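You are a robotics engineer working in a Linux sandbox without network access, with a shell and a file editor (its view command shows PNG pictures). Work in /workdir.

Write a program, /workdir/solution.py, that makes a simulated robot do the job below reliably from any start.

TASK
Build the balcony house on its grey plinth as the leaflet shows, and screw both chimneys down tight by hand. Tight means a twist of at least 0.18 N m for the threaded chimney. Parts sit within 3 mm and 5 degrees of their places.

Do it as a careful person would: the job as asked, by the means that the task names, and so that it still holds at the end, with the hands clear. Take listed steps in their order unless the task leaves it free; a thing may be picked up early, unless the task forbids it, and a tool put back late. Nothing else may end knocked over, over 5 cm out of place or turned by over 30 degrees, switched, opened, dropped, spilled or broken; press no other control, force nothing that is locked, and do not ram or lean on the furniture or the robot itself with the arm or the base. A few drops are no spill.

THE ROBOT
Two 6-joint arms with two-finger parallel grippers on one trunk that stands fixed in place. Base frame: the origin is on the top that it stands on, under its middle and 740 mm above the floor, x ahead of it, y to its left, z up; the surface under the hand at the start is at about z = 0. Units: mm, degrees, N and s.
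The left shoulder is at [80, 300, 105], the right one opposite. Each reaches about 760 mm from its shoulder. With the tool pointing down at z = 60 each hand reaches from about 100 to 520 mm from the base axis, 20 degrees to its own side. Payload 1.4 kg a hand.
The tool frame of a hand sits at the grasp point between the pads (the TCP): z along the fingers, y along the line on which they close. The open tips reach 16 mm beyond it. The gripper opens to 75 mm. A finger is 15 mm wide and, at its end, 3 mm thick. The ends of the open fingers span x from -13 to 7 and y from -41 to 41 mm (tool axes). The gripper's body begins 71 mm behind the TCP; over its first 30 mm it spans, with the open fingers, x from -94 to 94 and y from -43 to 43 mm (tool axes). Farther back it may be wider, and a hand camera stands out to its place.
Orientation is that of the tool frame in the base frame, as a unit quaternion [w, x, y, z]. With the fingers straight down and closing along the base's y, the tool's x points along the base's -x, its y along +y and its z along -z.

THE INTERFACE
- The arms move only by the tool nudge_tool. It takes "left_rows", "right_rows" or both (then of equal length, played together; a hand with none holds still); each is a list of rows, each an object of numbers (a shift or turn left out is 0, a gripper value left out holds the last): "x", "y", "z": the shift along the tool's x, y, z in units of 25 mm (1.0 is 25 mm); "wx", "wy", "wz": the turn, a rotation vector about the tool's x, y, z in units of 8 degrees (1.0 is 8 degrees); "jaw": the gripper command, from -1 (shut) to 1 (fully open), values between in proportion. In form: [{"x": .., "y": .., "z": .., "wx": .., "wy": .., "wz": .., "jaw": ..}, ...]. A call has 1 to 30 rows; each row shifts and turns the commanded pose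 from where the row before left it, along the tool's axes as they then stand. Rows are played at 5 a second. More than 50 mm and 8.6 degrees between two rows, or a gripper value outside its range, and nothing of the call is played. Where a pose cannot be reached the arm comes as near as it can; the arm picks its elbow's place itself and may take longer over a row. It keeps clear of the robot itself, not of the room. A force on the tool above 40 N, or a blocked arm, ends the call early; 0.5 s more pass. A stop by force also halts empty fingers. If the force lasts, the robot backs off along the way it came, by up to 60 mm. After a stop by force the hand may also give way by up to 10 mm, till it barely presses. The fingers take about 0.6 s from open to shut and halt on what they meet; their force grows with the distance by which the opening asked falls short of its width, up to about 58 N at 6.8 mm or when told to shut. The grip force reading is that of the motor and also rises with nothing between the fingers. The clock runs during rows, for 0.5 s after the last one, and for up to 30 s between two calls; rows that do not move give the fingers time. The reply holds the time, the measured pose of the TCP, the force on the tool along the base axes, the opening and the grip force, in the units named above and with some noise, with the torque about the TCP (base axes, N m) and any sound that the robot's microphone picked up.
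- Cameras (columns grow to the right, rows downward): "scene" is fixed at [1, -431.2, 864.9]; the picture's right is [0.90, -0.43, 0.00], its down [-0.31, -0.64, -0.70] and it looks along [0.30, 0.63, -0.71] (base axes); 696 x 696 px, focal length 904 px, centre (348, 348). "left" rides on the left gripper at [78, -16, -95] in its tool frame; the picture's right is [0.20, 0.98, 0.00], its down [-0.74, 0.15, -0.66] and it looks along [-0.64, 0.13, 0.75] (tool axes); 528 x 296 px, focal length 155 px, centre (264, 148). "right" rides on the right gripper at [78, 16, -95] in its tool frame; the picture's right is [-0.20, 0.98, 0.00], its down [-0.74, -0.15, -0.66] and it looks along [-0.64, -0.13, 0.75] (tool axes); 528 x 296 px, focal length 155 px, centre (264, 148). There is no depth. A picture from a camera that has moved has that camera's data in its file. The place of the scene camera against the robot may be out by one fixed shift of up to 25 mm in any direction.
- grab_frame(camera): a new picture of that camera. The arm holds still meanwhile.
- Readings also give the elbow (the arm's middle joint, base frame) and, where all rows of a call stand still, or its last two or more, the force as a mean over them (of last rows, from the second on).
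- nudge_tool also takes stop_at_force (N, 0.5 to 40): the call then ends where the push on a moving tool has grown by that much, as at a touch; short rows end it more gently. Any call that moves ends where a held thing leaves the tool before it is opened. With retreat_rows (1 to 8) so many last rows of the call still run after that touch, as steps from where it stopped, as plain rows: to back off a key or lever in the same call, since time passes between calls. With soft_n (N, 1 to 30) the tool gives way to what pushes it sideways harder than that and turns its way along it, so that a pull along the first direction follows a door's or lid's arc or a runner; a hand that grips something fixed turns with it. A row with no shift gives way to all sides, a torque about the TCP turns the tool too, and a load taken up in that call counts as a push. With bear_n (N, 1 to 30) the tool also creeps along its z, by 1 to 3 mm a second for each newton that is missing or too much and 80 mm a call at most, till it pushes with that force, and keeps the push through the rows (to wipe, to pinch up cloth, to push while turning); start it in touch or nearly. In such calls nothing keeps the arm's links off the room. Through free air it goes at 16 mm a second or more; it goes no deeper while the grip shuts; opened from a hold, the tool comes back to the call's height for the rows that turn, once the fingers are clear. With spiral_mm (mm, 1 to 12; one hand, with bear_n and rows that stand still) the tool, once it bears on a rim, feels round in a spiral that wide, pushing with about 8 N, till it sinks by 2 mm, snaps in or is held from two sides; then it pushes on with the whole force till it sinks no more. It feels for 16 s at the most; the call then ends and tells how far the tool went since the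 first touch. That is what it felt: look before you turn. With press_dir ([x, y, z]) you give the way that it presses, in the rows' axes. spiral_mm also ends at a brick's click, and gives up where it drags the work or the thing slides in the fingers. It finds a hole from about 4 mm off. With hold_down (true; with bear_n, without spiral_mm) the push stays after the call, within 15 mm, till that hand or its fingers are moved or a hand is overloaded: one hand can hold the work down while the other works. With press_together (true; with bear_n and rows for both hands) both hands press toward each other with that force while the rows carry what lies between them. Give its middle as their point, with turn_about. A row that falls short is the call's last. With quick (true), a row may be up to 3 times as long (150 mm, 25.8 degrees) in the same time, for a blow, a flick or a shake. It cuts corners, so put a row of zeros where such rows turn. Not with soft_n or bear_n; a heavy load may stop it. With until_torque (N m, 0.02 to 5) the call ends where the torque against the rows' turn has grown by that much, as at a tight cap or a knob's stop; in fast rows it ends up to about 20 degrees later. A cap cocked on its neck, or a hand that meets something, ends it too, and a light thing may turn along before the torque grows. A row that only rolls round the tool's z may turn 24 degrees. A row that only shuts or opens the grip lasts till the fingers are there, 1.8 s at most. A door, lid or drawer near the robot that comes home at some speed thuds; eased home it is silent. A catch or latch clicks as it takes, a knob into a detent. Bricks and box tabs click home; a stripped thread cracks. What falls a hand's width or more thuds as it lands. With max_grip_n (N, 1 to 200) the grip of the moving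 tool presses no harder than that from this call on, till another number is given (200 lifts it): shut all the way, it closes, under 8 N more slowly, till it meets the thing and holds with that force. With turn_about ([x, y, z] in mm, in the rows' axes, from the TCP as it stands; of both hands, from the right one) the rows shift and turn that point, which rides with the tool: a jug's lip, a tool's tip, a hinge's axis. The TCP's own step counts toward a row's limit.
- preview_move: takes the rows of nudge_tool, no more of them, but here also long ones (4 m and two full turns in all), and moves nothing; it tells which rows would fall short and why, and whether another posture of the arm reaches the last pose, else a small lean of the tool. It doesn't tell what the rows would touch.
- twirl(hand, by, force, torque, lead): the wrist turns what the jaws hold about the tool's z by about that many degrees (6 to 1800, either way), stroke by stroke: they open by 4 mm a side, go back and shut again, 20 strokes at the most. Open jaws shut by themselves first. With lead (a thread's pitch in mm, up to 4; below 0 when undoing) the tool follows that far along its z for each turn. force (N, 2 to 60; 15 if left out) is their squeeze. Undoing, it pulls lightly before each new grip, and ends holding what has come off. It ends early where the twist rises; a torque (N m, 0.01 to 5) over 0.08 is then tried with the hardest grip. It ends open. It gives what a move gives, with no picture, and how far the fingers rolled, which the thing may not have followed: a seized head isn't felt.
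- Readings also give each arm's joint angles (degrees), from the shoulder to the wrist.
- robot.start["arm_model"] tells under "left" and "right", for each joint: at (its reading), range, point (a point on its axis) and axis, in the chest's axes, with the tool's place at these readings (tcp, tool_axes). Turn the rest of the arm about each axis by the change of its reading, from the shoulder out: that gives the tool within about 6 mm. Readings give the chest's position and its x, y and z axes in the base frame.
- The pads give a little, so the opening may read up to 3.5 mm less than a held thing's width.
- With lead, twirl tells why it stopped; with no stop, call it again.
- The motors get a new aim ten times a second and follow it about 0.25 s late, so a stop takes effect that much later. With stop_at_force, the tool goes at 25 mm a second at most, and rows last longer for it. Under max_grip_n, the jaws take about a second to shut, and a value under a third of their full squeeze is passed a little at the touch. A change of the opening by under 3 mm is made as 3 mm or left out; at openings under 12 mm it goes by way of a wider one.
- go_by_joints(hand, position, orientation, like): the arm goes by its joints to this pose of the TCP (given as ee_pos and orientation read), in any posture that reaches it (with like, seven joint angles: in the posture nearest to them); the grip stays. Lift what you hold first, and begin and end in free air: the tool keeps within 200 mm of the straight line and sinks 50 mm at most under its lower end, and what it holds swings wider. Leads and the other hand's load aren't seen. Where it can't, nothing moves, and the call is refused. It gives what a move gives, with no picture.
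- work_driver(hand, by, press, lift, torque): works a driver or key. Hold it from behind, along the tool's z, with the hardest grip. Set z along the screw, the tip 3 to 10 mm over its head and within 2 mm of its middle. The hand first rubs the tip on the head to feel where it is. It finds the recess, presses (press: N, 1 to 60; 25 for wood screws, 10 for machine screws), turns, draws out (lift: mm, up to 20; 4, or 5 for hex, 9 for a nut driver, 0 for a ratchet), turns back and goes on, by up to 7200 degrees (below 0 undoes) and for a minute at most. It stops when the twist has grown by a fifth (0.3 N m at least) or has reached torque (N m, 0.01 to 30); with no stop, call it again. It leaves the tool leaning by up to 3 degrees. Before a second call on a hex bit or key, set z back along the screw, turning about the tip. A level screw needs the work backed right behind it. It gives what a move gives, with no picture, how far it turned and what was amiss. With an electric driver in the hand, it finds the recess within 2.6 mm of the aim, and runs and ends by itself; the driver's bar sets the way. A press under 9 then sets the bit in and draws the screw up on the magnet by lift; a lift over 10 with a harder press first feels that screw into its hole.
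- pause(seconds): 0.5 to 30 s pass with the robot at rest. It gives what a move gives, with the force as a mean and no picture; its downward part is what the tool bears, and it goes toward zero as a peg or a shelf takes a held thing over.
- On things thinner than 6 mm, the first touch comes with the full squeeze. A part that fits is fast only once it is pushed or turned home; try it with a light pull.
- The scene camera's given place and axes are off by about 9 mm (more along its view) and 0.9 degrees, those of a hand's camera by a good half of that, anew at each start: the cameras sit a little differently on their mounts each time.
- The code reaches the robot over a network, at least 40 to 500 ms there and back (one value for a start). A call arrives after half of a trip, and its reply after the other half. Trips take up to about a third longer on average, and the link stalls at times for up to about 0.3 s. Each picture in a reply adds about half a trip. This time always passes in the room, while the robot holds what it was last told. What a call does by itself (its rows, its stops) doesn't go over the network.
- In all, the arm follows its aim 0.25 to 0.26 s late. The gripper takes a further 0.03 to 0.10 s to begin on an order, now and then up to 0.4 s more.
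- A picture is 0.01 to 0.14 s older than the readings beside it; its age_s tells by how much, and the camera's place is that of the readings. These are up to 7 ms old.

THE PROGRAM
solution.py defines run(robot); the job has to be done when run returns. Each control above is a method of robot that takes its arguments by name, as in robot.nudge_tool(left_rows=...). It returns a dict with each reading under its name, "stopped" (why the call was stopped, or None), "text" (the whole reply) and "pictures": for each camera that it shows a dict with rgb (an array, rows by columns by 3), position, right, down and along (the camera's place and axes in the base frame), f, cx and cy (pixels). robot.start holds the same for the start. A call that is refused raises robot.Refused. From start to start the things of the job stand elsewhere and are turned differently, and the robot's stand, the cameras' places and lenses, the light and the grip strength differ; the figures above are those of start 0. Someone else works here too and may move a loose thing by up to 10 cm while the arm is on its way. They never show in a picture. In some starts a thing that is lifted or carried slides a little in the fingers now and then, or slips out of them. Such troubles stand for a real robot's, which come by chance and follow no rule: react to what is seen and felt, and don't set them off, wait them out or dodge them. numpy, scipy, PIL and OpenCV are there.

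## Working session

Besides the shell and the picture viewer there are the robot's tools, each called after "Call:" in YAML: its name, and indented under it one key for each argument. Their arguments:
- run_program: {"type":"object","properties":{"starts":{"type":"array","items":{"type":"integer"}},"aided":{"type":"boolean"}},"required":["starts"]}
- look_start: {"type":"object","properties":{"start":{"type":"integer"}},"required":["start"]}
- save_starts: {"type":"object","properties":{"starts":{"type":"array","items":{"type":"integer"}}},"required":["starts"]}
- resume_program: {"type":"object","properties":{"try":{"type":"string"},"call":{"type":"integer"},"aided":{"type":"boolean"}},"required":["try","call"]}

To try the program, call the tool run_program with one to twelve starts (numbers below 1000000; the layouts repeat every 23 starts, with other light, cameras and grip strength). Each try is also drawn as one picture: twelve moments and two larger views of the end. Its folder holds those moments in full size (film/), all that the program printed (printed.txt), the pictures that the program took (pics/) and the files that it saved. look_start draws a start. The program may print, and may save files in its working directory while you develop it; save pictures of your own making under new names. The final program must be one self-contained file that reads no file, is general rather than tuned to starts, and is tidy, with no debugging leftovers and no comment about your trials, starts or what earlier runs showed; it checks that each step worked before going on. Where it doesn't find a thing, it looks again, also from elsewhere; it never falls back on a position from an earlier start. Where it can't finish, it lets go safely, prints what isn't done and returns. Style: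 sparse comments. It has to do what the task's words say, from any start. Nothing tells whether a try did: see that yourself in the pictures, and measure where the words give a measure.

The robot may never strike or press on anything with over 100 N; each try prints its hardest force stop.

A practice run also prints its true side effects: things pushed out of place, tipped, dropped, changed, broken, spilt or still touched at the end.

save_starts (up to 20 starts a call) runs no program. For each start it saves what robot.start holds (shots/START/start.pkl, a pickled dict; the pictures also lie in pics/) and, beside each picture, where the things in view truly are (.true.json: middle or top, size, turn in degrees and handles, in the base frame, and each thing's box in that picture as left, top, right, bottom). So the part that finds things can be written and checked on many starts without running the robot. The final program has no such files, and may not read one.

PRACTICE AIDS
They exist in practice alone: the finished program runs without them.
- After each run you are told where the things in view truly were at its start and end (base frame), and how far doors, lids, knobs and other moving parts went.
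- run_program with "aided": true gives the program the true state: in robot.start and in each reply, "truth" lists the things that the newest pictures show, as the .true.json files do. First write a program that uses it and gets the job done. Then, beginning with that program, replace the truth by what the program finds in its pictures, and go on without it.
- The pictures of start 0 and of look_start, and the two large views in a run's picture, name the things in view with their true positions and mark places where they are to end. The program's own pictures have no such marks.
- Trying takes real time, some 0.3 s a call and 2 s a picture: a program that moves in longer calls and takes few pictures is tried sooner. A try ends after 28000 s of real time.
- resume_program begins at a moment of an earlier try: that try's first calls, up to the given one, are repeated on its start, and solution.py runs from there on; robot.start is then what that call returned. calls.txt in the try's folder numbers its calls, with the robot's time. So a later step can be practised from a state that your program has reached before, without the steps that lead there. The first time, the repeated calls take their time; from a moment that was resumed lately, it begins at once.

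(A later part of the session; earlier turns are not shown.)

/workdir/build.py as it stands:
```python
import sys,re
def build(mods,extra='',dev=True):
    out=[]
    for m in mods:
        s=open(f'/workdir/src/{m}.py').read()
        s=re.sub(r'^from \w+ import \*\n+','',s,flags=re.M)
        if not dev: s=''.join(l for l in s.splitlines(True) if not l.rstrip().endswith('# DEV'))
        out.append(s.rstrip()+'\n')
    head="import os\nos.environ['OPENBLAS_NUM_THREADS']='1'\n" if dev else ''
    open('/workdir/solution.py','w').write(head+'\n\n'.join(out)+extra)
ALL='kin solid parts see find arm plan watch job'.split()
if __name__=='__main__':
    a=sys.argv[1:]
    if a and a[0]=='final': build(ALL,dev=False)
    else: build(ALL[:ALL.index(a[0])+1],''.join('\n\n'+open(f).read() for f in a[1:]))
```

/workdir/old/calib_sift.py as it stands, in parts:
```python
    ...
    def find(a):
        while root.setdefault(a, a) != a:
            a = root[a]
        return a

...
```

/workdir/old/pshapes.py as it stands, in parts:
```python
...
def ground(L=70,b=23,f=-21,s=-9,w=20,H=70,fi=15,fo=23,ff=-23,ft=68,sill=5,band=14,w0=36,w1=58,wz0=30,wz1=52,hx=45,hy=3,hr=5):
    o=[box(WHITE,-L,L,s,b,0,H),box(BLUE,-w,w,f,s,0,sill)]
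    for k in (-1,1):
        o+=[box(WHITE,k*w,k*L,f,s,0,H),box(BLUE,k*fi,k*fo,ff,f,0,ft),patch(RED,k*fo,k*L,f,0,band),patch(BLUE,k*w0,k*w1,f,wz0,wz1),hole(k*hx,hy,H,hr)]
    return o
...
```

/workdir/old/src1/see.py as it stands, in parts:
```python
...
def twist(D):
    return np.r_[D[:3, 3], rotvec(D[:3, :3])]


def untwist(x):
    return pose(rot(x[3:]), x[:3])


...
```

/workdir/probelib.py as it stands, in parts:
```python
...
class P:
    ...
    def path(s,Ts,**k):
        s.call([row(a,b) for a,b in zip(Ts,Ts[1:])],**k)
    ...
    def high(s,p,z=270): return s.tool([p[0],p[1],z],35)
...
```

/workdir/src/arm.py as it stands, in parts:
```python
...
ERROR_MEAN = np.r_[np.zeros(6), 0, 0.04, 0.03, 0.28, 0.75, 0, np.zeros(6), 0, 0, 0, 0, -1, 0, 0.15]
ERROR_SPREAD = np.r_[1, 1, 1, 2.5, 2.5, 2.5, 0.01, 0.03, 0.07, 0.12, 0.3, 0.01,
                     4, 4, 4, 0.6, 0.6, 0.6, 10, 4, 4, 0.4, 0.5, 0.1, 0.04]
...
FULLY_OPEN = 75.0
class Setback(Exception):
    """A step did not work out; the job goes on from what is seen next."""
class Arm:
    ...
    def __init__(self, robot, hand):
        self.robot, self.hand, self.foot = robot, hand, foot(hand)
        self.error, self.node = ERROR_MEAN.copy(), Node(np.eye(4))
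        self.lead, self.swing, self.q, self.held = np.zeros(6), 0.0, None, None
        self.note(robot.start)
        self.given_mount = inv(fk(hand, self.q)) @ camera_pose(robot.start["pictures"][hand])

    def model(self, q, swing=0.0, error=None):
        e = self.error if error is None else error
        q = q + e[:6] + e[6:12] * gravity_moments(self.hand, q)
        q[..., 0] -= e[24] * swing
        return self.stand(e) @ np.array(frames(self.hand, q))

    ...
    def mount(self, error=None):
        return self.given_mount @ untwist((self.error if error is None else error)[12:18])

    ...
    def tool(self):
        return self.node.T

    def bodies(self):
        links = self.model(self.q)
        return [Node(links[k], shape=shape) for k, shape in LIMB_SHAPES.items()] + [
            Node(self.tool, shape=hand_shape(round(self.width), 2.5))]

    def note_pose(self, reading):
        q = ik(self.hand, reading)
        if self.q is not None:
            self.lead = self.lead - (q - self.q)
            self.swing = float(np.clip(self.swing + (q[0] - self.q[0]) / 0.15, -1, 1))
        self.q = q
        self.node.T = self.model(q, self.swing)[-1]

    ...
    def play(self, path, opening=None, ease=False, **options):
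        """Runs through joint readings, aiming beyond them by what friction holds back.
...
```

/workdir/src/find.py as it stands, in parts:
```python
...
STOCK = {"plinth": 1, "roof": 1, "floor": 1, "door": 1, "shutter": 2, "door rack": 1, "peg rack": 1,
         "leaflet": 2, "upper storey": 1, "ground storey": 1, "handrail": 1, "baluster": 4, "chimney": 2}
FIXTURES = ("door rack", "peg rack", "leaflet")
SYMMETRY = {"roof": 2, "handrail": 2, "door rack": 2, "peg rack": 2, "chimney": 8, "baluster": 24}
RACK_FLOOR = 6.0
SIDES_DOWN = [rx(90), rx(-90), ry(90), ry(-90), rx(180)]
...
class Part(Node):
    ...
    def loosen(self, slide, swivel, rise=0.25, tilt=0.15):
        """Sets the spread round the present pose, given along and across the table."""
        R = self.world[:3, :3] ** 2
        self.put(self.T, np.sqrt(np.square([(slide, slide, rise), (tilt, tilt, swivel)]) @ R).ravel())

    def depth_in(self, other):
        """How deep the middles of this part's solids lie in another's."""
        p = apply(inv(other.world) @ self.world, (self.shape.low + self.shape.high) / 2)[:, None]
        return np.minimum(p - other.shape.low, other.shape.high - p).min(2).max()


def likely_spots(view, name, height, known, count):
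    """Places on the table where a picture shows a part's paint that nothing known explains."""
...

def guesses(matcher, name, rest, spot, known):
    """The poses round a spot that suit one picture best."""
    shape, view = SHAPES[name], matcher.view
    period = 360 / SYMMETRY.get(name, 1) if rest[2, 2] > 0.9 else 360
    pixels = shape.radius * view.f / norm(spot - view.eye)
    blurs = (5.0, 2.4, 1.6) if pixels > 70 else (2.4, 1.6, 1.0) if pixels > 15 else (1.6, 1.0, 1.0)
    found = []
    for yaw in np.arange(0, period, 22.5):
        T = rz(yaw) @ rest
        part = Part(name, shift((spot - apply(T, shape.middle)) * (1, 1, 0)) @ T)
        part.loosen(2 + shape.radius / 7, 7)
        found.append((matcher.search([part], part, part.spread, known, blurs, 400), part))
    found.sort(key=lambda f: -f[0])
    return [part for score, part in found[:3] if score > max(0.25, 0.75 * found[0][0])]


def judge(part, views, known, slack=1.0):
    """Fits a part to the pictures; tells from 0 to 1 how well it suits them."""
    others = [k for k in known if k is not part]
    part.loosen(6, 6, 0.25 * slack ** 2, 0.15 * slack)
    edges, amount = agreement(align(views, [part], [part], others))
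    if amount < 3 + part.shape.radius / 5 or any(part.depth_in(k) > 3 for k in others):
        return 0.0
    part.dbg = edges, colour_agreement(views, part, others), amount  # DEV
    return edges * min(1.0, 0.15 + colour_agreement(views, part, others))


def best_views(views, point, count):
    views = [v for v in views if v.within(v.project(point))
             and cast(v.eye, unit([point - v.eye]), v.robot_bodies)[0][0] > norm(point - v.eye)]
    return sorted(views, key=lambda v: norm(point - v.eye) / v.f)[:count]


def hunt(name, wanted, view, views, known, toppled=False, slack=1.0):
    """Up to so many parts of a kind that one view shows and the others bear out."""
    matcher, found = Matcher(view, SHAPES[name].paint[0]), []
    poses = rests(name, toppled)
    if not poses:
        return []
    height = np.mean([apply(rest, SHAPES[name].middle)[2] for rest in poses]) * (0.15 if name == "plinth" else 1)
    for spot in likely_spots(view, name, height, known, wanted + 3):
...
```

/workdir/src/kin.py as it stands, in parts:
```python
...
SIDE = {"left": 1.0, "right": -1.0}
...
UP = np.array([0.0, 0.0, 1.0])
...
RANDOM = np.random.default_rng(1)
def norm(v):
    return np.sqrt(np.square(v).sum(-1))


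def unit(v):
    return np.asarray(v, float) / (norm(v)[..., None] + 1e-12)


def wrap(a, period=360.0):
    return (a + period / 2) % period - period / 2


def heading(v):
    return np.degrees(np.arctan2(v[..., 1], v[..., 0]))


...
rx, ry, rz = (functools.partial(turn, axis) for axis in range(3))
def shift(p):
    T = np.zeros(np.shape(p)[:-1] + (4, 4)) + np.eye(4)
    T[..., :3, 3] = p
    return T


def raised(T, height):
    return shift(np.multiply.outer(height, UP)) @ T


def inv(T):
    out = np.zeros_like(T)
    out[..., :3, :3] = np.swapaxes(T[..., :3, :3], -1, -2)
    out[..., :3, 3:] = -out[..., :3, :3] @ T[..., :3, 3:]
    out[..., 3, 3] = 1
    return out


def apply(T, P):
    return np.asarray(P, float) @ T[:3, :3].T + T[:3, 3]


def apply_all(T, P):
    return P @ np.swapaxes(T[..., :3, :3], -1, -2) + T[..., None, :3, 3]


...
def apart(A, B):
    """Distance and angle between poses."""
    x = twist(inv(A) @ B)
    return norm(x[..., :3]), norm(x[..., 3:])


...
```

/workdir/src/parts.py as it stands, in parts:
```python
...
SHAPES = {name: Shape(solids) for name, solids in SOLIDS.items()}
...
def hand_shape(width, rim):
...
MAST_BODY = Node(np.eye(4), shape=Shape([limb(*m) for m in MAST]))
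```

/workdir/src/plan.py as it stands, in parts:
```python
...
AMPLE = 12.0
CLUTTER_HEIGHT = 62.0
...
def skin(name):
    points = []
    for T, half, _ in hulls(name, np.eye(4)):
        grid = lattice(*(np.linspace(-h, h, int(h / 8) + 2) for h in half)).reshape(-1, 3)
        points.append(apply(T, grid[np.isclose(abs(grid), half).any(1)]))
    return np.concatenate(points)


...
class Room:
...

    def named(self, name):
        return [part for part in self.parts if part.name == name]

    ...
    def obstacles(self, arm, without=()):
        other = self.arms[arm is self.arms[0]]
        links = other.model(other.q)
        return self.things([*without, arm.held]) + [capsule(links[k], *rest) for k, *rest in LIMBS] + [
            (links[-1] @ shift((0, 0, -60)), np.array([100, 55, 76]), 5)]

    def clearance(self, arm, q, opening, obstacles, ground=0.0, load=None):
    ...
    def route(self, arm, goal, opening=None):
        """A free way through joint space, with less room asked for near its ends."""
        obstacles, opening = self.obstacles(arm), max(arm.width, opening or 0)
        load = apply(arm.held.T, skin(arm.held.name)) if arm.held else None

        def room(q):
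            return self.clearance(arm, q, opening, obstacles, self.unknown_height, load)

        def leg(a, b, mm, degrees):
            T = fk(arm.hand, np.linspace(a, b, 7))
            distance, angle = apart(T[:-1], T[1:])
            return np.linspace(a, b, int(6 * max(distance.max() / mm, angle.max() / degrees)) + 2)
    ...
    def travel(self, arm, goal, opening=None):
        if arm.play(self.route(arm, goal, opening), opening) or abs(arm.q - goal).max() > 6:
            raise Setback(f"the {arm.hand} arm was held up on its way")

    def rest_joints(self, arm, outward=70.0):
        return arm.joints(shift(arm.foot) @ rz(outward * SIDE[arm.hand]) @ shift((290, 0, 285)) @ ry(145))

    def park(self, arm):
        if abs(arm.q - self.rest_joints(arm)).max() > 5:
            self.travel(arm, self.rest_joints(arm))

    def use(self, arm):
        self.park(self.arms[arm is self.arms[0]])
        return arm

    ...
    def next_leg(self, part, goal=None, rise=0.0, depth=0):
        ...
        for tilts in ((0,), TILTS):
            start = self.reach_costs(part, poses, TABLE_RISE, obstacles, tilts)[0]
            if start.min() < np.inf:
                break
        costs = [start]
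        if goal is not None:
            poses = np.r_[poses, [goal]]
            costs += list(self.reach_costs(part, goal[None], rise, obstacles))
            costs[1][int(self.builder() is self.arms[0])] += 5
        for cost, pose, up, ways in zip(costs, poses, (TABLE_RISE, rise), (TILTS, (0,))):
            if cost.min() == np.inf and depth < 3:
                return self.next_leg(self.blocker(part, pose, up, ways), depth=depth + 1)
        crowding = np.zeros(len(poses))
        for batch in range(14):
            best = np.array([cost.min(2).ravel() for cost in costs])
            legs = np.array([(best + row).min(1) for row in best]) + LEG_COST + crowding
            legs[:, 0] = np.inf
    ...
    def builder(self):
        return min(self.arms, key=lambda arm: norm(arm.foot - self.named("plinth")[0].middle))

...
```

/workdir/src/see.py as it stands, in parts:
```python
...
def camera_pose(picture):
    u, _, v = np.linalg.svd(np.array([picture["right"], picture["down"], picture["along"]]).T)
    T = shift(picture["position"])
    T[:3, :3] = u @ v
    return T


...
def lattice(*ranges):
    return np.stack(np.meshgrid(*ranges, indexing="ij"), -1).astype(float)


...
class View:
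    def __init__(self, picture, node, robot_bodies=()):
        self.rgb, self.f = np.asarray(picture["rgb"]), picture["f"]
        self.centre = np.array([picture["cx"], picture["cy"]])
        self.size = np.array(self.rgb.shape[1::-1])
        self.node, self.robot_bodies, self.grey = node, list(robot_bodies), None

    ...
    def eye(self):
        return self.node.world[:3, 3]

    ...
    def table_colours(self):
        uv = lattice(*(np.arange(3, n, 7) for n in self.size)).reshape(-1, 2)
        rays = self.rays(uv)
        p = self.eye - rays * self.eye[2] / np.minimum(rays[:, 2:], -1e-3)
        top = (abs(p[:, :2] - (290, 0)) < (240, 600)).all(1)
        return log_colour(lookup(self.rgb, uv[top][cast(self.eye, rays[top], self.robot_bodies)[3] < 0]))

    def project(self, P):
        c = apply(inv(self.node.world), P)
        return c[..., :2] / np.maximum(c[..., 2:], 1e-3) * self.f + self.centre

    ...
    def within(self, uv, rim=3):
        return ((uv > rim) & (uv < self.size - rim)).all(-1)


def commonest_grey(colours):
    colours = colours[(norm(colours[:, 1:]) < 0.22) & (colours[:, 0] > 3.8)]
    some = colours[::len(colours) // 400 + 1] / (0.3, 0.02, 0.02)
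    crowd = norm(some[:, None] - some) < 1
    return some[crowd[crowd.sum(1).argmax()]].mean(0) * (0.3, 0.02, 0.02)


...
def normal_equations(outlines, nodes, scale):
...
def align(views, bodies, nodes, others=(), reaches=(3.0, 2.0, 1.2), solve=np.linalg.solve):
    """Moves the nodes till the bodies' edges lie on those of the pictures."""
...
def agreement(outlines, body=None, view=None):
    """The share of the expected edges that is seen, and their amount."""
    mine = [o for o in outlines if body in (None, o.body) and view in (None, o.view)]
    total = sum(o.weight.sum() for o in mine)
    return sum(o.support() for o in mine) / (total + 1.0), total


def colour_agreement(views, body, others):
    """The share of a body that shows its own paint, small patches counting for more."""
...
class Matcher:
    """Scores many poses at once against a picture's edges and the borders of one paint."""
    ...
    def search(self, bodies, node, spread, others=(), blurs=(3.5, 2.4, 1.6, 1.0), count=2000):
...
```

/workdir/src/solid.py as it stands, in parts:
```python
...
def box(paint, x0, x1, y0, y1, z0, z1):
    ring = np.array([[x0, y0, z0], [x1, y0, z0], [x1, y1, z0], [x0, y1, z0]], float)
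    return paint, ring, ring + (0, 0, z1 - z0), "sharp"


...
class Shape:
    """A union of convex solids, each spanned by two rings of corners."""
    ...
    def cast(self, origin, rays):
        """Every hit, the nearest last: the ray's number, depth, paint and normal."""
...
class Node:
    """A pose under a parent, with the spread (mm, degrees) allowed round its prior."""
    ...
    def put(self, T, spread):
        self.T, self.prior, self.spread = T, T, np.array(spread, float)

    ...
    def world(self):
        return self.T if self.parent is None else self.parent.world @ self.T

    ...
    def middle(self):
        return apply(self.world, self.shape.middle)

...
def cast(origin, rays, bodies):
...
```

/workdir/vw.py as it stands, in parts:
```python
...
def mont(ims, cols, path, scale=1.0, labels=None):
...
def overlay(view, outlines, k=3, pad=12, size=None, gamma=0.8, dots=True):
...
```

```bash
cd /workdir && python - <<'E'
s=open('src/find.py').read()
a=s.index('def guesses')
s=s[:a]+'''def guesses(matcher, name, rest, spot, known):
    """The poses round a spot that suit one picture best."""
    shape, view = SHAPES[name], matcher.view
    period = 360 / SYMMETRY.get(name, 1) if rest[2, 2] > 0.9 else 360
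    pixels = shape.radius * view.f / norm(spot - view.eye)
    blurs = (5.0, 2.4, 1.6) if pixels > 70 else (2.4, 1.6, 1.0) if pixels > 15 else (1.6, 1.0, 1.0)
    starts, swivel = rz(np.arange(0, period, 22.5)) @ rest, 7
    starts = shift((spot - apply_all(starts, shape.middle[None])[:, 0]) * (1, 1, 0)) @ starts
    if name == "leaflet":
        offsets = lattice((-40, 10, 60), (-90, -30, 30, 90), [-spot[2]]).reshape(-1, 3)
        starts, swivel = shift(spot + offsets) @ FACING_ROBOT, 0.5
    found = []
    for T in starts:
        part = Part(name, T)
        part.loosen(min(2 + shape.radius / 7, 22), swivel)
        found.append((matcher.search([part], part, part.spread, known, blurs, 400), part))
    found.sort(key=lambda f: -f[0])
    return [part for score, part in found[:3] if score > max(0.2, 0.75 * found[0][0])]


def rate(part, outlines, views, others):
    """Tells from 0 to 1 how well a part suits the pictures; None if they hardly show it."""
    edges, amount = agreement(outlines, part)
    if amount < 3 + part.shape.radius / 5:
        return None
    colour = colour_agreement(views, part, [k for k in others if k is not part])
    part.dbg = edges, colour, amount  # DEV
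    return edges * min(1.0, 0.15 + colour)


def judge(part, views, known, slack=1.0):
    others = [k for k in known if k is not part]
    part.loosen(6, 6, 0.25 * slack ** 2, 0.15 * slack)
    merit = rate(part, align(views, [part], [part], others), views, others)
    return 0.0 if merit is None or any(part.depth_in(k) > 3.5 for k in others) else merit


def best_views(views, point, count):
    views = [v for v in views if v.within(v.project(point))
             and cast(v.eye, unit([point - v.eye]), v.robot_bodies)[0][0] > norm(point - v.eye)]
    return sorted(views, key=lambda v: norm(point - v.eye) / v.f)[:count]


def lacking(name, known):
    return STOCK[name] - sum(part.name == name for part in known)


def hunt(name, view, views, known, toppled=False, slack=1.0):
    """Adds to the known parts those of a kind that one view shows and the others bear out."""
    shape, poses = SHAPES[name], rests(name, toppled)
    if not poses or not lacking(name, known):
        return
    matcher = Matcher(view, shape.paint[0])
    height = np.mean([apply(rest, shape.middle)[2] for rest in poses]) * (0.15 if name == "plinth" else 1)
    for spot in likely_spots(view, name, height, known, lacking(name, known) + 3 * (name != "leaflet")):
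        some = list(dict.fromkeys([view] + best_views(views, spot, 4)))
        rated = [(judge(part, some, known, slack), part) for kind in rivals(name) if lacking(kind, known)
                 for rest in rests(kind, toppled) for part in guesses(matcher, kind, rest, spot, known)]
        merit, part = max(rated, key=lambda r: r[0], default=(0, None))
        TRACE.append((name, spot, merit, part))  # DEV
        if merit > least_merit(name):
            known.append(part)
        if not lacking(name, known):
            return


def rivals(name):
    return next((group for group in LOOKALIKES if name in group), (name,))


def least_merit(name):
    return 0.3 if name == "leaflet" else 0.5


def review(known, views):
    """Tries each part as its lookalike and turned round, and drops what the views don't bear out."""
    rated = []
    for part in known:
        others, some = [k for k in known if k is not part], best_views(views, part.middle, 7)
        turns = (0,) if part.name in (*SYMMETRY, "leaflet") or part.toppled else (0, 180)
        options = [Part(name, part.T @ rz(angle)) for name in rivals(part.name) for angle in turns]
        merits = [judge(option, some, others) for option in options]
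        log("review", part.name, np.round(merits, 2), level=2)  # DEV
        rated.append((max(merits), options[np.argmax(merits)]))
    known.clear()
    for merit, part in sorted(rated, key=lambda r: -r[0]):
        if merit > 0.8 * least_merit(part.name) and lacking(part.name, known):
            known.append(part)
TRACE = []  # DEV
def log(*a, level=1): pass  # DEV
def snap(*a): pass  # DEV
'''
s=s.replace('RACK_FLOOR = 6.0','LOOKALIKES = [("ground storey", "upper storey"), ("door rack", "peg rack")]\nFACING_ROBOT = rz(-90)\nRACK_FLOOR = 6.0')
s=s.replace('''    def depth_in''','''    def ground(self, slide, swivel):
        """As loosen, round the nearest pose in which the part rests on the table."""
        ways = rests(self.name, False) + rests(self.name, True)
        rest = min(ways, key=lambda T: abs(T[2, 2] - self.T[2, 2]) * 30 + abs(T[2, 3] - self.T[2, 3])
                   + norm(T[2, :2] - self.T[2, :2]) * 30)
        level = untwist(np.r_[0, 0, 0, np.degrees(np.cross(rest[2, :3], self.T[2, :3]))])
        self.loosen(slide, swivel)
        self.prior = raised(self.T @ level, rest[2, 3] - self.T[2, 3])

    def depth_in''')
open('src/find.py','w').write(s)
s=open('src/plan.py').read()
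s=s.replace("apply(arm.held.T, skin(arm.held.name))","apply(inv(arm.tool) @ arm.held.world, skin(arm.held.name))")
open('src/plan.py','w').write(s)
s=open('src/see.py').read()
s=s.replace('''    def __init__(self, picture, node, robot_bodies=()):''','''    def __init__(self, picture, node, robot_bodies=(), grey=None):''').replace("list(robot_bodies), None","list(robot_bodies), grey")
open('src/see.py','w').write(s)
E
cat > src/watch.py <<'E'
from plan import *

# ---------------------------------------------------------------- looking and calibrating

HAND_VIEW_SPREAD = (0.4, 0.4, 0.4, 0.08, 0.08, 0.08)
SCENE_VIEW_SPREAD = (1.0, 1.0, 1.0, 0.03, 0.03, 0.03)
Shot = collections.namedtuple("Shot", "view arm q swing")


def fit_mount(arm, views):
    """Finds a hand camera's place from the open fingers in the mean of its pictures."""
    picture = dict(arm.robot.start["pictures"][arm.hand], rgb=np.mean([v.rgb for v in views], 0))
    fingers = Node(shift(500 * UP), shape=hand_shape(FULLY_OPEN, 0))
    camera = Node(fingers.T @ arm.given_mount, spread=ERROR_SPREAD[12:18])
    palm = Node(fingers.T, shape=Shape([box(ROBOT, -120, 12, -80, 80, -135, -57)]))
    view = View(picture, camera, [palm])
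    Matcher(view).search([fingers], camera, camera.spread)
    outlines = align([view], [fingers], [camera], reaches=(3.0, 2.0, 1.5, 1.2))
    log("mount", arm.hand, twist(inv(camera.prior) @ camera.T), agreement(outlines))  # DEV
    if agreement(outlines)[0] > 0.5:
        arm.error[12:18] = arm.expected[12:18] = twist(inv(camera.prior) @ camera.T)
        arm.certainty[12:18, 12:18] = normal_equations(outlines, [camera], 1.5)[0]


class Watch(Room):
    """Keeps the room's model true by looking."""

    def __init__(self, robot):
        super().__init__(robot)
        self.scene_node = Node(camera_pose(robot.start["pictures"]["scene"]), spread=(14, 14, 14, 0.6, 0.6, 0.6))
        self.greys = {}

    def robot_bodies(self):
        return [MAST_BODY] + [body for arm in self.arms for body in arm.bodies()]

    def scene(self):
        picture = self.robot.grab_frame(camera="scene")["pictures"]["scene"]
        node = Node(self.scene_node.T, spread=SCENE_VIEW_SPREAD)
        return View(picture, node, self.robot_bodies(), self.greys.get("scene"))

    def look(self, arm):
        for _ in range(3):
            before = arm.tool
            picture = self.robot.grab_frame(camera=arm.hand)["pictures"][arm.hand]
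            arm.note_pose(camera_pose(picture) @ inv(arm.given_mount))
            if apart(before, arm.tool)[0] < 0.6:
                break
            log("still moving", apart(before, arm.tool), level=2)  # DEV
        node = Node(arm.tool @ arm.mount(), spread=HAND_VIEW_SPREAD)
        return View(picture, node, self.robot_bodies(), self.greys.get(arm.hand))

    def lookouts(self, arm, point, farthest):
        """Free postures from which a hand's camera sees a point, the nearest views first."""
        q = RANDOM.uniform((-100, -30, 35, -10, 25, -112), (85, 50, 135, 84, 155, 112), (5000, 6))
        tools = arm.model(q)[-1]
        x, y, z = apply_all(inv(tools @ arm.mount()), point[None])[:, 0].T
        hand = apply_all(tools, hand_shape(FULLY_OPEN, 0).corners[::3])
        good = (abs(x) < 0.8 * z) & (abs(y + 0.35 * z) < 0.4 * z) & (abs(hand[..., :2] - (270, 0)) < (230, 760)).all((1, 2))
        q, distance = q[good], norm(np.c_[x, y, z])[good]
        free = self.clearance(arm, q, FULLY_OPEN, self.obstacles(arm), self.unknown_height) > AMPLE - 0.1
        order = np.argsort(distance[free])
        return q[free][order[:max(6, (distance[free] < farthest).sum())]]

    def tour(self, arm, points, farthest):
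        """Looks at each point from a posture unlike the others."""
        chosen, shots = [arm.q], []
        for point in points:
            q = self.lookouts(self.use(arm), point, farthest)
            if len(q):
                chosen.append(q[norm((q[:, None] - chosen) * (1, 1, 1, 1, 1, 0.5)).min(1).argmax()])
        del chosen[0]
        while chosen:
            self.travel(arm, chosen.pop(abs(np.array(chosen) - arm.q).max(1).argmin()), FULLY_OPEN)
            shots.append(Shot(self.look(arm), arm, arm.q, arm.swing))
        return shots

    def calibrate(self, shots, scenes, reaches=(2.0, 1.2)):
        """Fits the arms' errors, the cameras and the parts to all the pictures together."""
        def predicted(shot, error):
            return shot.arm.model(shot.q, shot.swing, error)[-1] @ shot.arm.mount(error)

        def solve(H, g):
            n, m = len(g), len(ERROR_MEAN)
            H, g = np.pad(H, (0, 2 * m)), np.pad(g, (0, 2 * m))
            own = {arm: slice(n + k * m, n + k * m + m) for k, arm in enumerate(self.arms)}
            for arm, e in own.items():
                H[e, e], g[e] = arm.certainty, arm.certainty @ (arm.error - arm.expected)
            for k, (shot, J) in enumerate(zip(shots, slopes)):
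                node, v, e = shot.view.node, slice(6 * k, 6 * k + 6), own[shot.arm]
                H[e, v] = -J / node.spread ** 2
                H[v, e] = H[e, v].T
                H[e, e] -= H[e, v] @ J.T
                g[e] += H[e, v] @ twist(inv(node.prior) @ node.T)
            step = np.linalg.solve(H, g)
            for arm, e in own.items():
                arm.error = arm.error - step[e]
            for shot in shots:
                shot.view.node.prior = predicted(shot, shot.arm.error)
            return step[:n]

        slopes, nudges = [], 0.01 * np.eye(len(ERROR_MEAN))
        for shot in shots:
            prior = shot.view.node.prior = predicted(shot, shot.arm.error)
            slopes.append(100 * twist(inv(prior) @ np.array([predicted(shot, shot.arm.error + d) for d in nudges])))
        parts = [part for part in self.parts if part.name != "leaflet"]
        for part in parts:
            part.ground(30, 20)
        outlines = align([shot.view for shot in shots] + scenes, parts,
                         [shot.view.node for shot in shots] + [self.scene_node] + parts, self.parts, reaches, solve)
        for arm in self.arms:
            arm.node.T = arm.model(arm.q, arm.swing)[-1]
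        return outlines

    def place_shot(self, shot, matcher, spread):
        """Finds where a picture was taken from; tells whether the known parts fit it."""
        node = shot.view.node
        parts = [part for part in self.parts if part.name != "leaflet"]
        node.put(shot.arm.model(shot.q, shot.swing)[-1] @ shot.arm.mount(), 3 * np.array(spread))
        matcher.search(parts, node, spread, self.parts, count=int(300 * spread[0]))
        share, amount = agreement(align([shot.view], parts, [node], self.parts))
        log("shot", shot.arm.hand, spread[0], twist(inv(node.prior) @ node.T), round(share, 2), round(amount), level=2)  # DEV
        node.spread = np.array(HAND_VIEW_SPREAD)
        return share > 0.52 and amount > 50

    def place_shots(self, shots, scenes):
        placed = []
        for shot in shots * 2:
            if all(shot is not other for other in placed):
                before = sum(other.arm is shot.arm for other in placed)
                mm, degrees = (13, 2.7) if before < 2 else (6, 1.5) if before < 5 else (3, 0.6)
                if self.place_shot(shot, Matcher(shot.view), (mm,) * 3 + (degrees,) * 3):
                    placed.append(shot)
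                    if before in (1, 4):
                        self.calibrate(placed, scenes, (1.5,))
        self.calibrate(placed, scenes)
        return placed

    def first_sight(self, view):
        """Finds what the scene camera shows, and from that how it hangs over the table."""
        for name in list(STOCK) * 2:
            before = len(self.parts)
            hunt(name, view, [view], self.parts, slack=6 if before < 2 else 3 if before < 4 else 2)
            if before < len(self.parts) < 8:
                self.calibrate([], [view])

    def missing(self):
        return [name for name in STOCK if lacking(name, self.parts) > (name == "leaflet")]

    def hunt_missing(self, views, toppled):
        for view in views:
            for name in self.missing():
                hunt(name, view, views, self.parts, toppled)

    def survey(self):
        """Gets the arms clear, finds the kit, and learns the errors of arms and cameras."""
        for arm in self.arms:
            arm.line(raised(arm.tool, max(0, 165 - arm.tool[2, 3])), 30, opening=FULLY_OPEN)
            outward = SIDE[arm.hand] * heading(arm.tool[:3, 3] - arm.foot)
            arm.play(np.linspace(arm.q, self.rest_joints(arm, outward), 9)[1:])
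        for arm in self.arms:
            self.park(arm)
        scene = self.scene()
        scene.node = self.scene_node
        scene.grey = self.greys["scene"] = commonest_grey(scene.table_colours())
        self.first_sight(scene)
        log("first sight", len(self.parts), self.missing())  # DEV
        if len(self.parts) < 3:
            raise Setback("the kit is not in sight")
        middles = np.array([part.middle for part in self.parts if part.name != "leaflet"])
        order = sorted(self.arms, key=lambda arm: -norm(arm.foot - middles.mean(0)))
        shots = []
        for arm in order:
            near = middles[np.argsort(norm(middles - arm.foot))[:9]]
            mine = self.tour(arm, (near + near.mean(0)) / 2, 430)
            views = [shot.view for shot in mine]
            fit_mount(arm, views)
            self.greys[arm.hand] = commonest_grey(np.concatenate([view.table_colours() for view in views]))
            for view in views:
                view.grey = self.greys[arm.hand]
                view.robot_bodies[len(view.robot_bodies) // (2 if arm is self.arms[0] else 1) - (arm is self.arms[1])] = Node(
                    inv(arm.mount()), view.node, shape=hand_shape(FULLY_OPEN, 2.5))
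            shots += mine
        self.dev_shots = shots, scene  # DEV
        shots = self.place_shots(shots, [scene])
        views = [scene] + [shot.view for shot in shots]
        review(self.parts, views)
        log("reviewed", len(shots), len(self.parts), self.missing())  # DEV
        self.hunt_missing(views[:1] + views[:0:-3], False)
        self.hunt_missing(views[:1] + views[:0:-6], True)
        if not any(SHAPES[name].high.max(0)[2] > CLUTTER_HEIGHT + 10 for name in self.missing()):
            self.unknown_height = CLUTTER_HEIGHT
        for arm in order[::-1]:
            big = sorted((p.middle for p in self.parts if 60 < p.shape.radius < 200), key=lambda p: norm(p - arm.foot))
            shots += [shot for shot in self.tour(arm, big[:5], 230)
                      if self.place_shot(shot, Matcher(shot.view), (2, 2, 2, 0.4, 0.4, 0.4))]
        outlines = self.calibrate(shots, [scene], (2.0, 1.4, 1.2))
        log("calibrated", len(shots), agreement(outlines), self.missing(), "rms", np.sqrt(np.mean([twist(inv(s.view.node.prior) @ s.view.node.T) ** 2 for s in shots], 0)))  # DEV
        for arm in self.arms: log(arm.hand, arm.error, level=2)  # DEV
        corners = np.concatenate([apply(p.world, p.shape.corners) for p in self.parts if p.name != "leaflet"])
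        self.strip = np.array([(40, corners[:, 1].min()), (455, corners[:, 1].max())])
E
cat > dev.py <<'E'
import pickle, time, json, sys, io, traceback
cv2.setNumThreads(1)
np.set_printoptions(precision=2, suppress=True, linewidth=220, legacy='1.25')
sys.path.insert(0, '/workdir')
from vw import overlay, mont
NAME={'house plinth':'plinth','ground storey':'ground storey','upper storey':'upper storey','balcony floor':'floor','tiled roof':'roof','handrail':'handrail','baluster':'baluster','threaded chimney':'chimney','house door':'door','balcony shutter':'shutter'}
class Proxy:
    def __init__(s, robot): s.r = robot; s.n = 0; s.start = robot.start; s.Refused = robot.Refused; s.clock = 0; s.truth = None
    def __getattr__(s, name):
        def call(**k):
            out = getattr(s.r, name)(**k); s.n += 1; s.clock = out.get('clock', s.clock); s.truth = out.get('truth', s.truth)
            if out.get('stopped'): log('STOPPED', out['stopped'])
            for line in out.get('text', '').splitlines():
                if 'sound' in line.lower() or 'thud' in line or 'crack' in line: log('HEARD', line[:150])
            return out
        return call
PROXY = None
def log(*a, level=1):
    a = [round(float(x), 2) if isinstance(x, (float, np.floating)) else np.array(x, float) if isinstance(x, tuple) else x for x in a]
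    with open('log.txt', 'a') as f: print(f'[{PROXY.n} {PROXY.clock:.0f}s cpu{time.process_time():.0f}]' if level == 1 else '    ', *a, file=f)
def snap(tag, views, outlines=()):
    mont([overlay(v, outlines, size=(520, 400)) for v in views], 3, f's_{PROXY.n:04d}_{tag.replace(" ", "")}.jpg')
class Saver(pickle.Pickler):
    def persistent_id(s, o):
        if isinstance(o, Proxy): return 'PROXY'
        if isinstance(o, type) and globals().get(o.__name__) is o: return o.__name__
        if isinstance(o, Shape):
            for k, v in SHAPES.items():
                if v is o: return 'shape:' + k
class Loader(pickle.Unpickler):
    def persistent_load(s, k): return SHAPES[k[6:]] if k.startswith('shape:') else globals()[k]
def save(o, name):
    with open(name, 'wb') as f: Saver(f).dump(o)
def checkpoint(job):
    job.dev_shots = None; save(job, f'ck_{PROXY.n}.pkl')
def versus_truth(job):
    out = []
    for p in job.parts:
        c = [t for t in PROXY.truth or [] if NAME.get(t['name']) == p.name]
        if c:
            t = min(c, key=lambda t: norm(p.middle - t['centre'])); d = p.middle - t['centre']
            out.append(f"{p.name[:3]} {d[0]:.0f},{d[1]:.0f},{d[2]:.0f}" + (f"/{wrap(heading(p.world[:, 0]) - t['yaw'], 360 / SYMMETRY.get(p.name, 1)):.0f}" if p.name != 'baluster' else ''))
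    log('vs truth', ' | '.join(out))
E
cat > probe7.py <<'E'
def run(robot):
    global PROXY
    PROXY = Proxy(robot); w = Watch(PROXY)
    try: w.survey()
    except Exception: log(traceback.format_exc())
    save(w, 'survey.pkl')
    for a in w.arms: w.park(a)
    w.scene(); versus_truth(w); log([ (p.name,p.T[:3,3]) for p in w.parts if p.name in FIXTURES])
E
python build.py watch dev.py probe7.py && python -c "import solution"
```

```text
(no output)
```

Call:
run_program:
  starts: [0,4,18]
  aided: true

```text
start 0: the program ran to its end; ended at 14 s after 8 calls; force stops 0; side effects: none; picture: runs/009_start0/film.png
truly, at the start (base frame, mm): house plinth middle [428.0, 203.0, 106.0], turned 176.0 degrees; ground storey middle [123.0, 483.0, 35.0], turned 105.0 degrees; balcony floor middle [238.0, 409.0, 9.0], turned -92.0 degrees; upper storey middle [452.0, 362.0, 36.0], turned -54.0 degrees; tiled roof middle [484.0, 558.0, 18.0], turned -113.0 degrees; house door middle [430.0, -5.0, 38.0], turned -90.0 degrees; balcony shutter middle [430.0, 53.0, 38.0], turned -90.0 degrees; balcony shutter middle [430.0, -63.0, 38.0], turned -90.0 degrees; baluster middle [303.0, 235.0, 20.0], turned -113.0 degrees; baluster middle [239.0, 127.0, 20.0], turned -104.0 degrees; baluster middle [501.0, 4.0, 20.0], turned 94.0 degrees; baluster middle [465.0, 81.0, 20.0], turned -96.0 degrees; handrail middle [160.0, 680.0, 6.0], turned -125.0 degrees; threaded chimney middle [216.0, 249.0, 15.0], turned 14.0 degrees; threaded chimney middle [298.0, 35.0, 15.0], turned -2.0 degrees; bus bumper middle [407.0, -286.0, 7.0], turned -90.0 degrees
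truly, at the end (base frame, mm): house plinth middle [428.0, 203.0, 106.0], turned 176.0 degrees; ground storey middle [123.0, 483.0, 35.0], turned 105.0 degrees; balcony floor middle [238.0, 409.0, 9.0], turned -92.0 degrees; upper storey middle [452.0, 362.0, 36.0], turned -54.0 degrees; tiled roof middle [484.0, 558.0, 18.0], turned -113.0 degrees; house door middle [430.0, -5.0, 38.0], turned -90.0 degrees; balcony shutter middle [430.0, 53.0, 38.0], turned -90.0 degrees; balcony shutter middle [430.0, -63.0, 38.0], turned -90.0 degrees; baluster middle [303.0, 235.0, 20.0], turned -113.0 degrees; baluster middle [239.0, 127.0, 20.0], turned -104.0 degrees; baluster middle [501.0, 4.0, 20.0], turned 94.0 degrees; baluster middle [465.0, 81.0, 20.0], turned -96.0 degrees; handrail middle [160.0, 680.0, 6.0], turned -125.0 degrees; threaded chimney middle [216.0, 249.0, 15.0], turned 14.0 degrees; threaded chimney middle [298.0, 35.0, 15.0], turned -2.0 degrees; lacquer tin middle [490.0, 745.0, 31.0], turned -90.0 degrees

start 4: the program ran to its end; ended at 16 s after 8 calls; force stops 0; side effects: none; picture: runs/009_start4/film.png
truly, at the start (base frame, mm): house plinth middle [412.0, -196.0, 106.0], turned -105.0 degrees; ground storey middle [182.0, 181.0, 35.0], turned 90.0 degrees; balcony floor middle [296.0, 1.0, 9.0], turned -93.0 degrees; upper storey middle [470.0, 23.0, 36.0], turned -88.0 degrees; tiled roof middle [364.0, 216.0, 18.0], turned -112.0 degrees; house door middle [430.0, -405.0, 38.0], turned -90.0 degrees; balcony shutter middle [430.0, -347.0, 38.0], turned -90.0 degrees; balcony shutter middle [430.0, -463.0, 38.0], turned -90.0 degrees; baluster middle [277.0, -355.0, 20.0], turned 152.0 degrees; baluster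 middle [258.0, -182.0, 20.0], turned 43.0 degrees; baluster middle [319.0, -390.0, 6.0], turned -90.0 degrees; baluster middle [228.0, -251.0, 20.0], turned 45.0 degrees; handrail middle [416.0, 24.0, 6.0], turned 88.0 degrees; threaded chimney middle [161.0, -108.0, 15.0], turned 101.0 degrees; threaded chimney middle [218.0, -349.0, 15.0], turned -124.0 degrees; lacquer tin middle [490.0, 345.0, 31.0], turned -90.0 degrees
truly, at the end (base frame, mm): house plinth middle [412.0, -196.0, 106.0], turned -105.0 degrees; ground storey middle [182.0, 181.0, 35.0], turned 90.0 degrees; balcony floor middle [296.0, 1.0, 9.0], turned -93.0 degrees; upper storey middle [470.0, 23.0, 36.0], turned -88.0 degrees; tiled roof middle [364.0, 216.0, 18.0], turned -112.0 degrees; house door middle [430.0, -405.0, 38.0], turned -90.0 degrees; balcony shutter middle [430.0, -347.0, 38.0], turned -90.0 degrees; balcony shutter middle [430.0, -463.0, 38.0], turned -90.0 degrees; baluster middle [277.0, -355.0, 20.0], turned 152.0 degrees; baluster middle [258.0, -182.0, 20.0], turned 43.0 degrees; baluster middle [319.0, -390.0, 6.0], turned -90.0 degrees; baluster middle [228.0, -251.0, 20.0], turned 45.0 degrees; handrail middle [416.0, 24.0, 6.0], turned 88.0 degrees; threaded chimney middle [161.0, -108.0, 15.0], turned 101.0 degrees; threaded chimney middle [218.0, -349.0, 15.0], turned -124.0 degrees; bus bonnet middle [222.0, -605.0, 14.0], turned -90.0 degrees

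start 18: the program ran to its end; ended at 14 s after 8 calls; force stops 0; side effects: none; picture: runs/009_start18/film.png
truly, at the start (base frame, mm): house plinth middle [353.0, 82.0, 106.0], turned -71.0 degrees; ground storey middle [180.0, 473.0, 35.0], turned 131.0 degrees; balcony floor middle [313.0, 306.0, 9.0], turned 18.0 degrees; upper storey middle [513.0, 414.0, 36.0], turned 27.0 degrees; tiled roof middle [359.0, 522.0, 18.0], turned 77.0 degrees; house door middle [430.0, -105.0, 38.0], turned -90.0 degrees; balcony shutter middle [430.0, -47.0, 38.0], turned -90.0 degrees; balcony shutter middle [430.0, -163.0, 38.0], turned -90.0 degrees; baluster middle [341.0, 212.0, 20.0], turned -137.0 degrees; baluster middle [205.0, 167.0, 20.0], turned -24.0 degrees; baluster middle [243.0, 47.0, 20.0], turned 88.0 degrees; baluster middle [253.0, -158.0, 20.0], turned -77.0 degrees; handrail middle [486.0, 241.0, 6.0], turned -90.0 degrees; threaded chimney middle [198.0, 96.0, 15.0], turned 52.0 degrees; threaded chimney middle [148.0, 85.0, 15.0], turned 82.0 degrees; bus roof middle [380.0, -305.0, 13.0], turned 0.0 degrees
truly, at the end (base frame, mm): house plinth middle [353.0, 82.0, 106.0], turned -71.0 degrees; ground storey middle [180.0, 473.0, 35.0], turned 131.0 degrees; balcony floor middle [313.0, 306.0, 9.0], turned 18.0 degrees; upper storey middle [513.0, 414.0, 36.0], turned 27.0 degrees; tiled roof middle [359.0, 522.0, 18.0], turned 77.0 degrees; balcony shutter middle [430.0, -47.0, 38.0], turned -90.0 degrees; baluster middle [341.0, 212.0, 20.0], turned -137.0 degrees; baluster middle [205.0, 167.0, 20.0], turned -24.0 degrees; baluster middle [243.0, 47.0, 20.0], turned 88.0 degrees; handrail middle [486.0, 241.0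, 6.0], turned -90.0 degrees; threaded chimney middle [198.0, 96.0, 15.0], turned 52.0 degrees; threaded chimney middle [148.0, 85.0, 15.0], turned 82.0 degrees; bus chassis middle [215.0, -580.0, 19.0], turned -90.0 degrees; bus bonnet middle [222.0, -305.0, 14.0], turned -90.0 degrees; lacquer tin middle [490.0, 645.0, 31.0], turned -90.0 degrees; bus roof middle [380.0, -305.0, 13.0], turned 0.0 degrees
```

```bash
cd /workdir && cat runs/009_start{0,4,18}/log.txt; cat runs/009_start0/calls.txt
```

```text
[7 13s cpu1] Traceback (most recent call last):
  File "solution.py", line 1577, in run
    try: w.survey()
         ~~~~~~~~^^
  File "solution.py", line 1491, in survey
    self.first_sight(scene)
    ~~~~~~~~~~~~~~~~^^^^^^^
  File "solution.py", line 1470, in first_sight
    self.calibrate([], [view])
    ~~~~~~~~~~~~~~^^^^^^^^^^^^
  File "solution.py", line 1434, in calibrate
    outlines = align([shot.view for shot in shots] + scenes, parts,
                     [shot.view.node for shot in shots] + [self.scene_node] + parts, self.parts, reaches, solve)
  File "solution.py", line 587, in align
    steps = untwist(-solve(*normal_equations(outlines, nodes, scale)).reshape(-1, 6))
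                     ~~~~~^^^^^^^^^^^^^^^^^^^^^^^^^^^^^^^^^^^^^^^^^^^
  File "solution.py", line 1413, in solve
    H[e, e], g[e] = arm.certainty, arm.certainty @ (arm.error - arm.expected)
                    ^^^^^^^^^^^^^
AttributeError: 'Arm' object has no attribute 'certainty'

[8 13s cpu1] vs truth pli -19,14,3/-1
[8 13s cpu1] []
[7 14s cpu1] Traceback (most recent call last):
  File "solution.py", line 1577, in run
    try: w.survey()
         ~~~~~~~~^^
  File "solution.py", line 1491, in survey
    self.first_sight(scene)
    ~~~~~~~~~~~~~~~~^^^^^^^
  File "solution.py", line 1470, in first_sight
    self.calibrate([], [view])
    ~~~~~~~~~~~~~~^^^^^^^^^^^^
  File "solution.py", line 1434, in calibrate
    outlines = align([shot.view for shot in shots] + scenes, parts,
                     [shot.view.node for shot in shots] + [self.scene_node] + parts, self.parts, reaches, solve)
  File "solution.py", line 587, in align
    steps = untwist(-solve(*normal_equations(outlines, nodes, scale)).reshape(-1, 6))
                     ~~~~~^^^^^^^^^^^^^^^^^^^^^^^^^^^^^^^^^^^^^^^^^^^
  File "solution.py", line 1413, in solve
    H[e, e], g[e] = arm.certainty, arm.certainty @ (arm.error - arm.expected)
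                    ^^^^^^^^^^^^^
AttributeError: 'Arm' object has no attribute 'certainty'

[8 14s cpu1] vs truth pli 1,-4,11/-0
[8 14s cpu1] []
[7 13s cpu1] Traceback (most recent call last):
  File "solution.py", line 1577, in run
    try: w.survey()
         ~~~~~~~~^^
  File "solution.py", line 1491, in survey
    self.first_sight(scene)
    ~~~~~~~~~~~~~~~~^^^^^^^
  File "solution.py", line 1470, in first_sight
    self.calibrate([], [view])
    ~~~~~~~~~~~~~~^^^^^^^^^^^^
  File "solution.py", line 1434, in calibrate
    outlines = align([shot.view for shot in shots] + scenes, parts,
                     [shot.view.node for shot in shots] + [self.scene_node] + parts, self.parts, reaches, solve)
  File "solution.py", line 587, in align
    steps = untwist(-solve(*normal_equations(outlines, nodes, scale)).reshape(-1, 6))
                     ~~~~~^^^^^^^^^^^^^^^^^^^^^^^^^^^^^^^^^^^^^^^^^^^
  File "solution.py", line 1413, in solve
    H[e, e], g[e] = arm.certainty, arm.certainty @ (arm.error - arm.expected)
                    ^^^^^^^^^^^^^
AttributeError: 'Arm' object has no attribute 'certainty'

[8 13s cpu1] vs truth pli 10,-10,15/-1
[8 13s cpu1] []
1 1.0 s nudge_tool
2 3.3 s nudge_tool
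3 4.4 s nudge_tool
4 6.7 s nudge_tool
5 9.7 s nudge_tool
6 12.8 s nudge_tool
7 13.0 s grab_frame
8 13.5 s grab_frame
```

```bash
cd /workdir && python - <<'E'
s=open('src/watch.py').read()
a=s.index("                view.robot_bodies[len("); b=s.index("            shots += mine")
s=s[:a]+"                view.robot_bodies[-1].T = inv(arm.mount())\n"+s[b:]
s=s.replace('''        return View(picture, node, self.robot_bodies(), self.greys.get(arm.hand))
''','''        own = arm.bodies()
        bodies = [MAST_BODY, *self.other(arm).bodies(), *own[:3], Node(inv(arm.mount()), node, shape=own[-1].shape)]
        return View(picture, node, bodies, self.greys.get(arm.hand))
''')
s=s.replace('''    def robot_bodies(self):
        return [MAST_BODY] + [body for arm in self.arms for body in arm.bodies()]

''','').replace('''        return View(picture, node, self.robot_bodies(), self.greys.get("scene"))''','''        bodies = [MAST_BODY] + [body for arm in self.arms for body in arm.bodies()]
        return View(picture, node, bodies, self.greys.get("scene"))''')
open('src/watch.py','w').write(s)
s=open('src/plan.py').read()
s=s.replace("self.arms[arm is self.arms[0]]","self.other(arm)").replace('''    def named(self''','''    def other(self, arm):
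        return self.arms[arm is self.arms[0]]

    def named(self''').replace("costs[1][int(self.builder() is self.arms[0])]","costs[1][self.arms.index(self.other(self.builder()))]")
open('src/plan.py','w').write(s)
s=open('src/arm.py').read()
s=s.replace('''        self.lead, self.swing, self.q,''','''        self.expected, self.certainty = ERROR_MEAN.copy(), np.diag(ERROR_SPREAD ** -2)
        self.lead, self.swing, self.q,''')
open('src/arm.py','w').write(s)
E
python build.py watch dev.py probe7.py && python -c "import solution"; python -m pyflakes --version
```

```text
python3.13: No module named pyflakes
```

Call:
run_program:
  starts: [4]
  aided: true

```text
start 4: the program ran to its end; ended at 213 s after 84 calls; force stops 0; side effects: none; picture: runs/010_start4/film.png
truly, at the start (base frame, mm): house plinth middle [412.0, -196.0, 106.0], turned -105.0 degrees; ground storey middle [182.0, 181.0, 35.0], turned 90.0 degrees; balcony floor middle [296.0, 1.0, 9.0], turned -93.0 degrees; upper storey middle [470.0, 23.0, 36.0], turned -88.0 degrees; tiled roof middle [364.0, 216.0, 18.0], turned -112.0 degrees; house door middle [430.0, -405.0, 38.0], turned -90.0 degrees; balcony shutter middle [430.0, -347.0, 38.0], turned -90.0 degrees; balcony shutter middle [430.0, -463.0, 38.0], turned -90.0 degrees; baluster middle [277.0, -355.0, 20.0], turned 152.0 degrees; baluster middle [258.0, -182.0, 20.0], turned 43.0 degrees; baluster middle [319.0, -390.0, 6.0], turned -90.0 degrees; baluster middle [228.0, -251.0, 20.0], turned 45.0 degrees; handrail middle [416.0, 24.0, 6.0], turned 88.0 degrees; threaded chimney middle [161.0, -108.0, 15.0], turned 101.0 degrees; threaded chimney middle [218.0, -349.0, 15.0], turned -124.0 degrees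; lacquer tin middle [490.0, 345.0, 31.0], turned -90.0 degrees
truly, at the end (base frame, mm): house plinth middle [412.0, -196.0, 106.0], turned -105.0 degrees; ground storey middle [182.0, 181.0, 35.0], turned 90.0 degrees; balcony floor middle [296.0, 1.0, 9.0], turned -93.0 degrees; upper storey middle [470.0, 23.0, 36.0], turned -88.0 degrees; tiled roof middle [364.0, 216.0, 18.0], turned -112.0 degrees; house door middle [430.0, -405.0, 38.0], turned -90.0 degrees; balcony shutter middle [430.0, -347.0, 38.0], turned -90.0 degrees; balcony shutter middle [430.0, -463.0, 38.0], turned -90.0 degrees; baluster middle [277.0, -355.0, 20.0], turned 152.0 degrees; baluster middle [258.0, -182.0, 20.0], turned 43.0 degrees; baluster middle [319.0, -390.0, 6.0], turned -90.0 degrees; baluster middle [228.0, -251.0, 20.0], turned 45.0 degrees; handrail middle [416.0, 24.0, 6.0], turned 88.0 degrees; threaded chimney middle [161.0, -108.0, 15.0], turned 101.0 degrees; threaded chimney middle [218.0, -349.0, 15.0], turned -124.0 degrees; bus bonnet middle [222.0, -605.0, 14.0], turned -90.0 degrees
```

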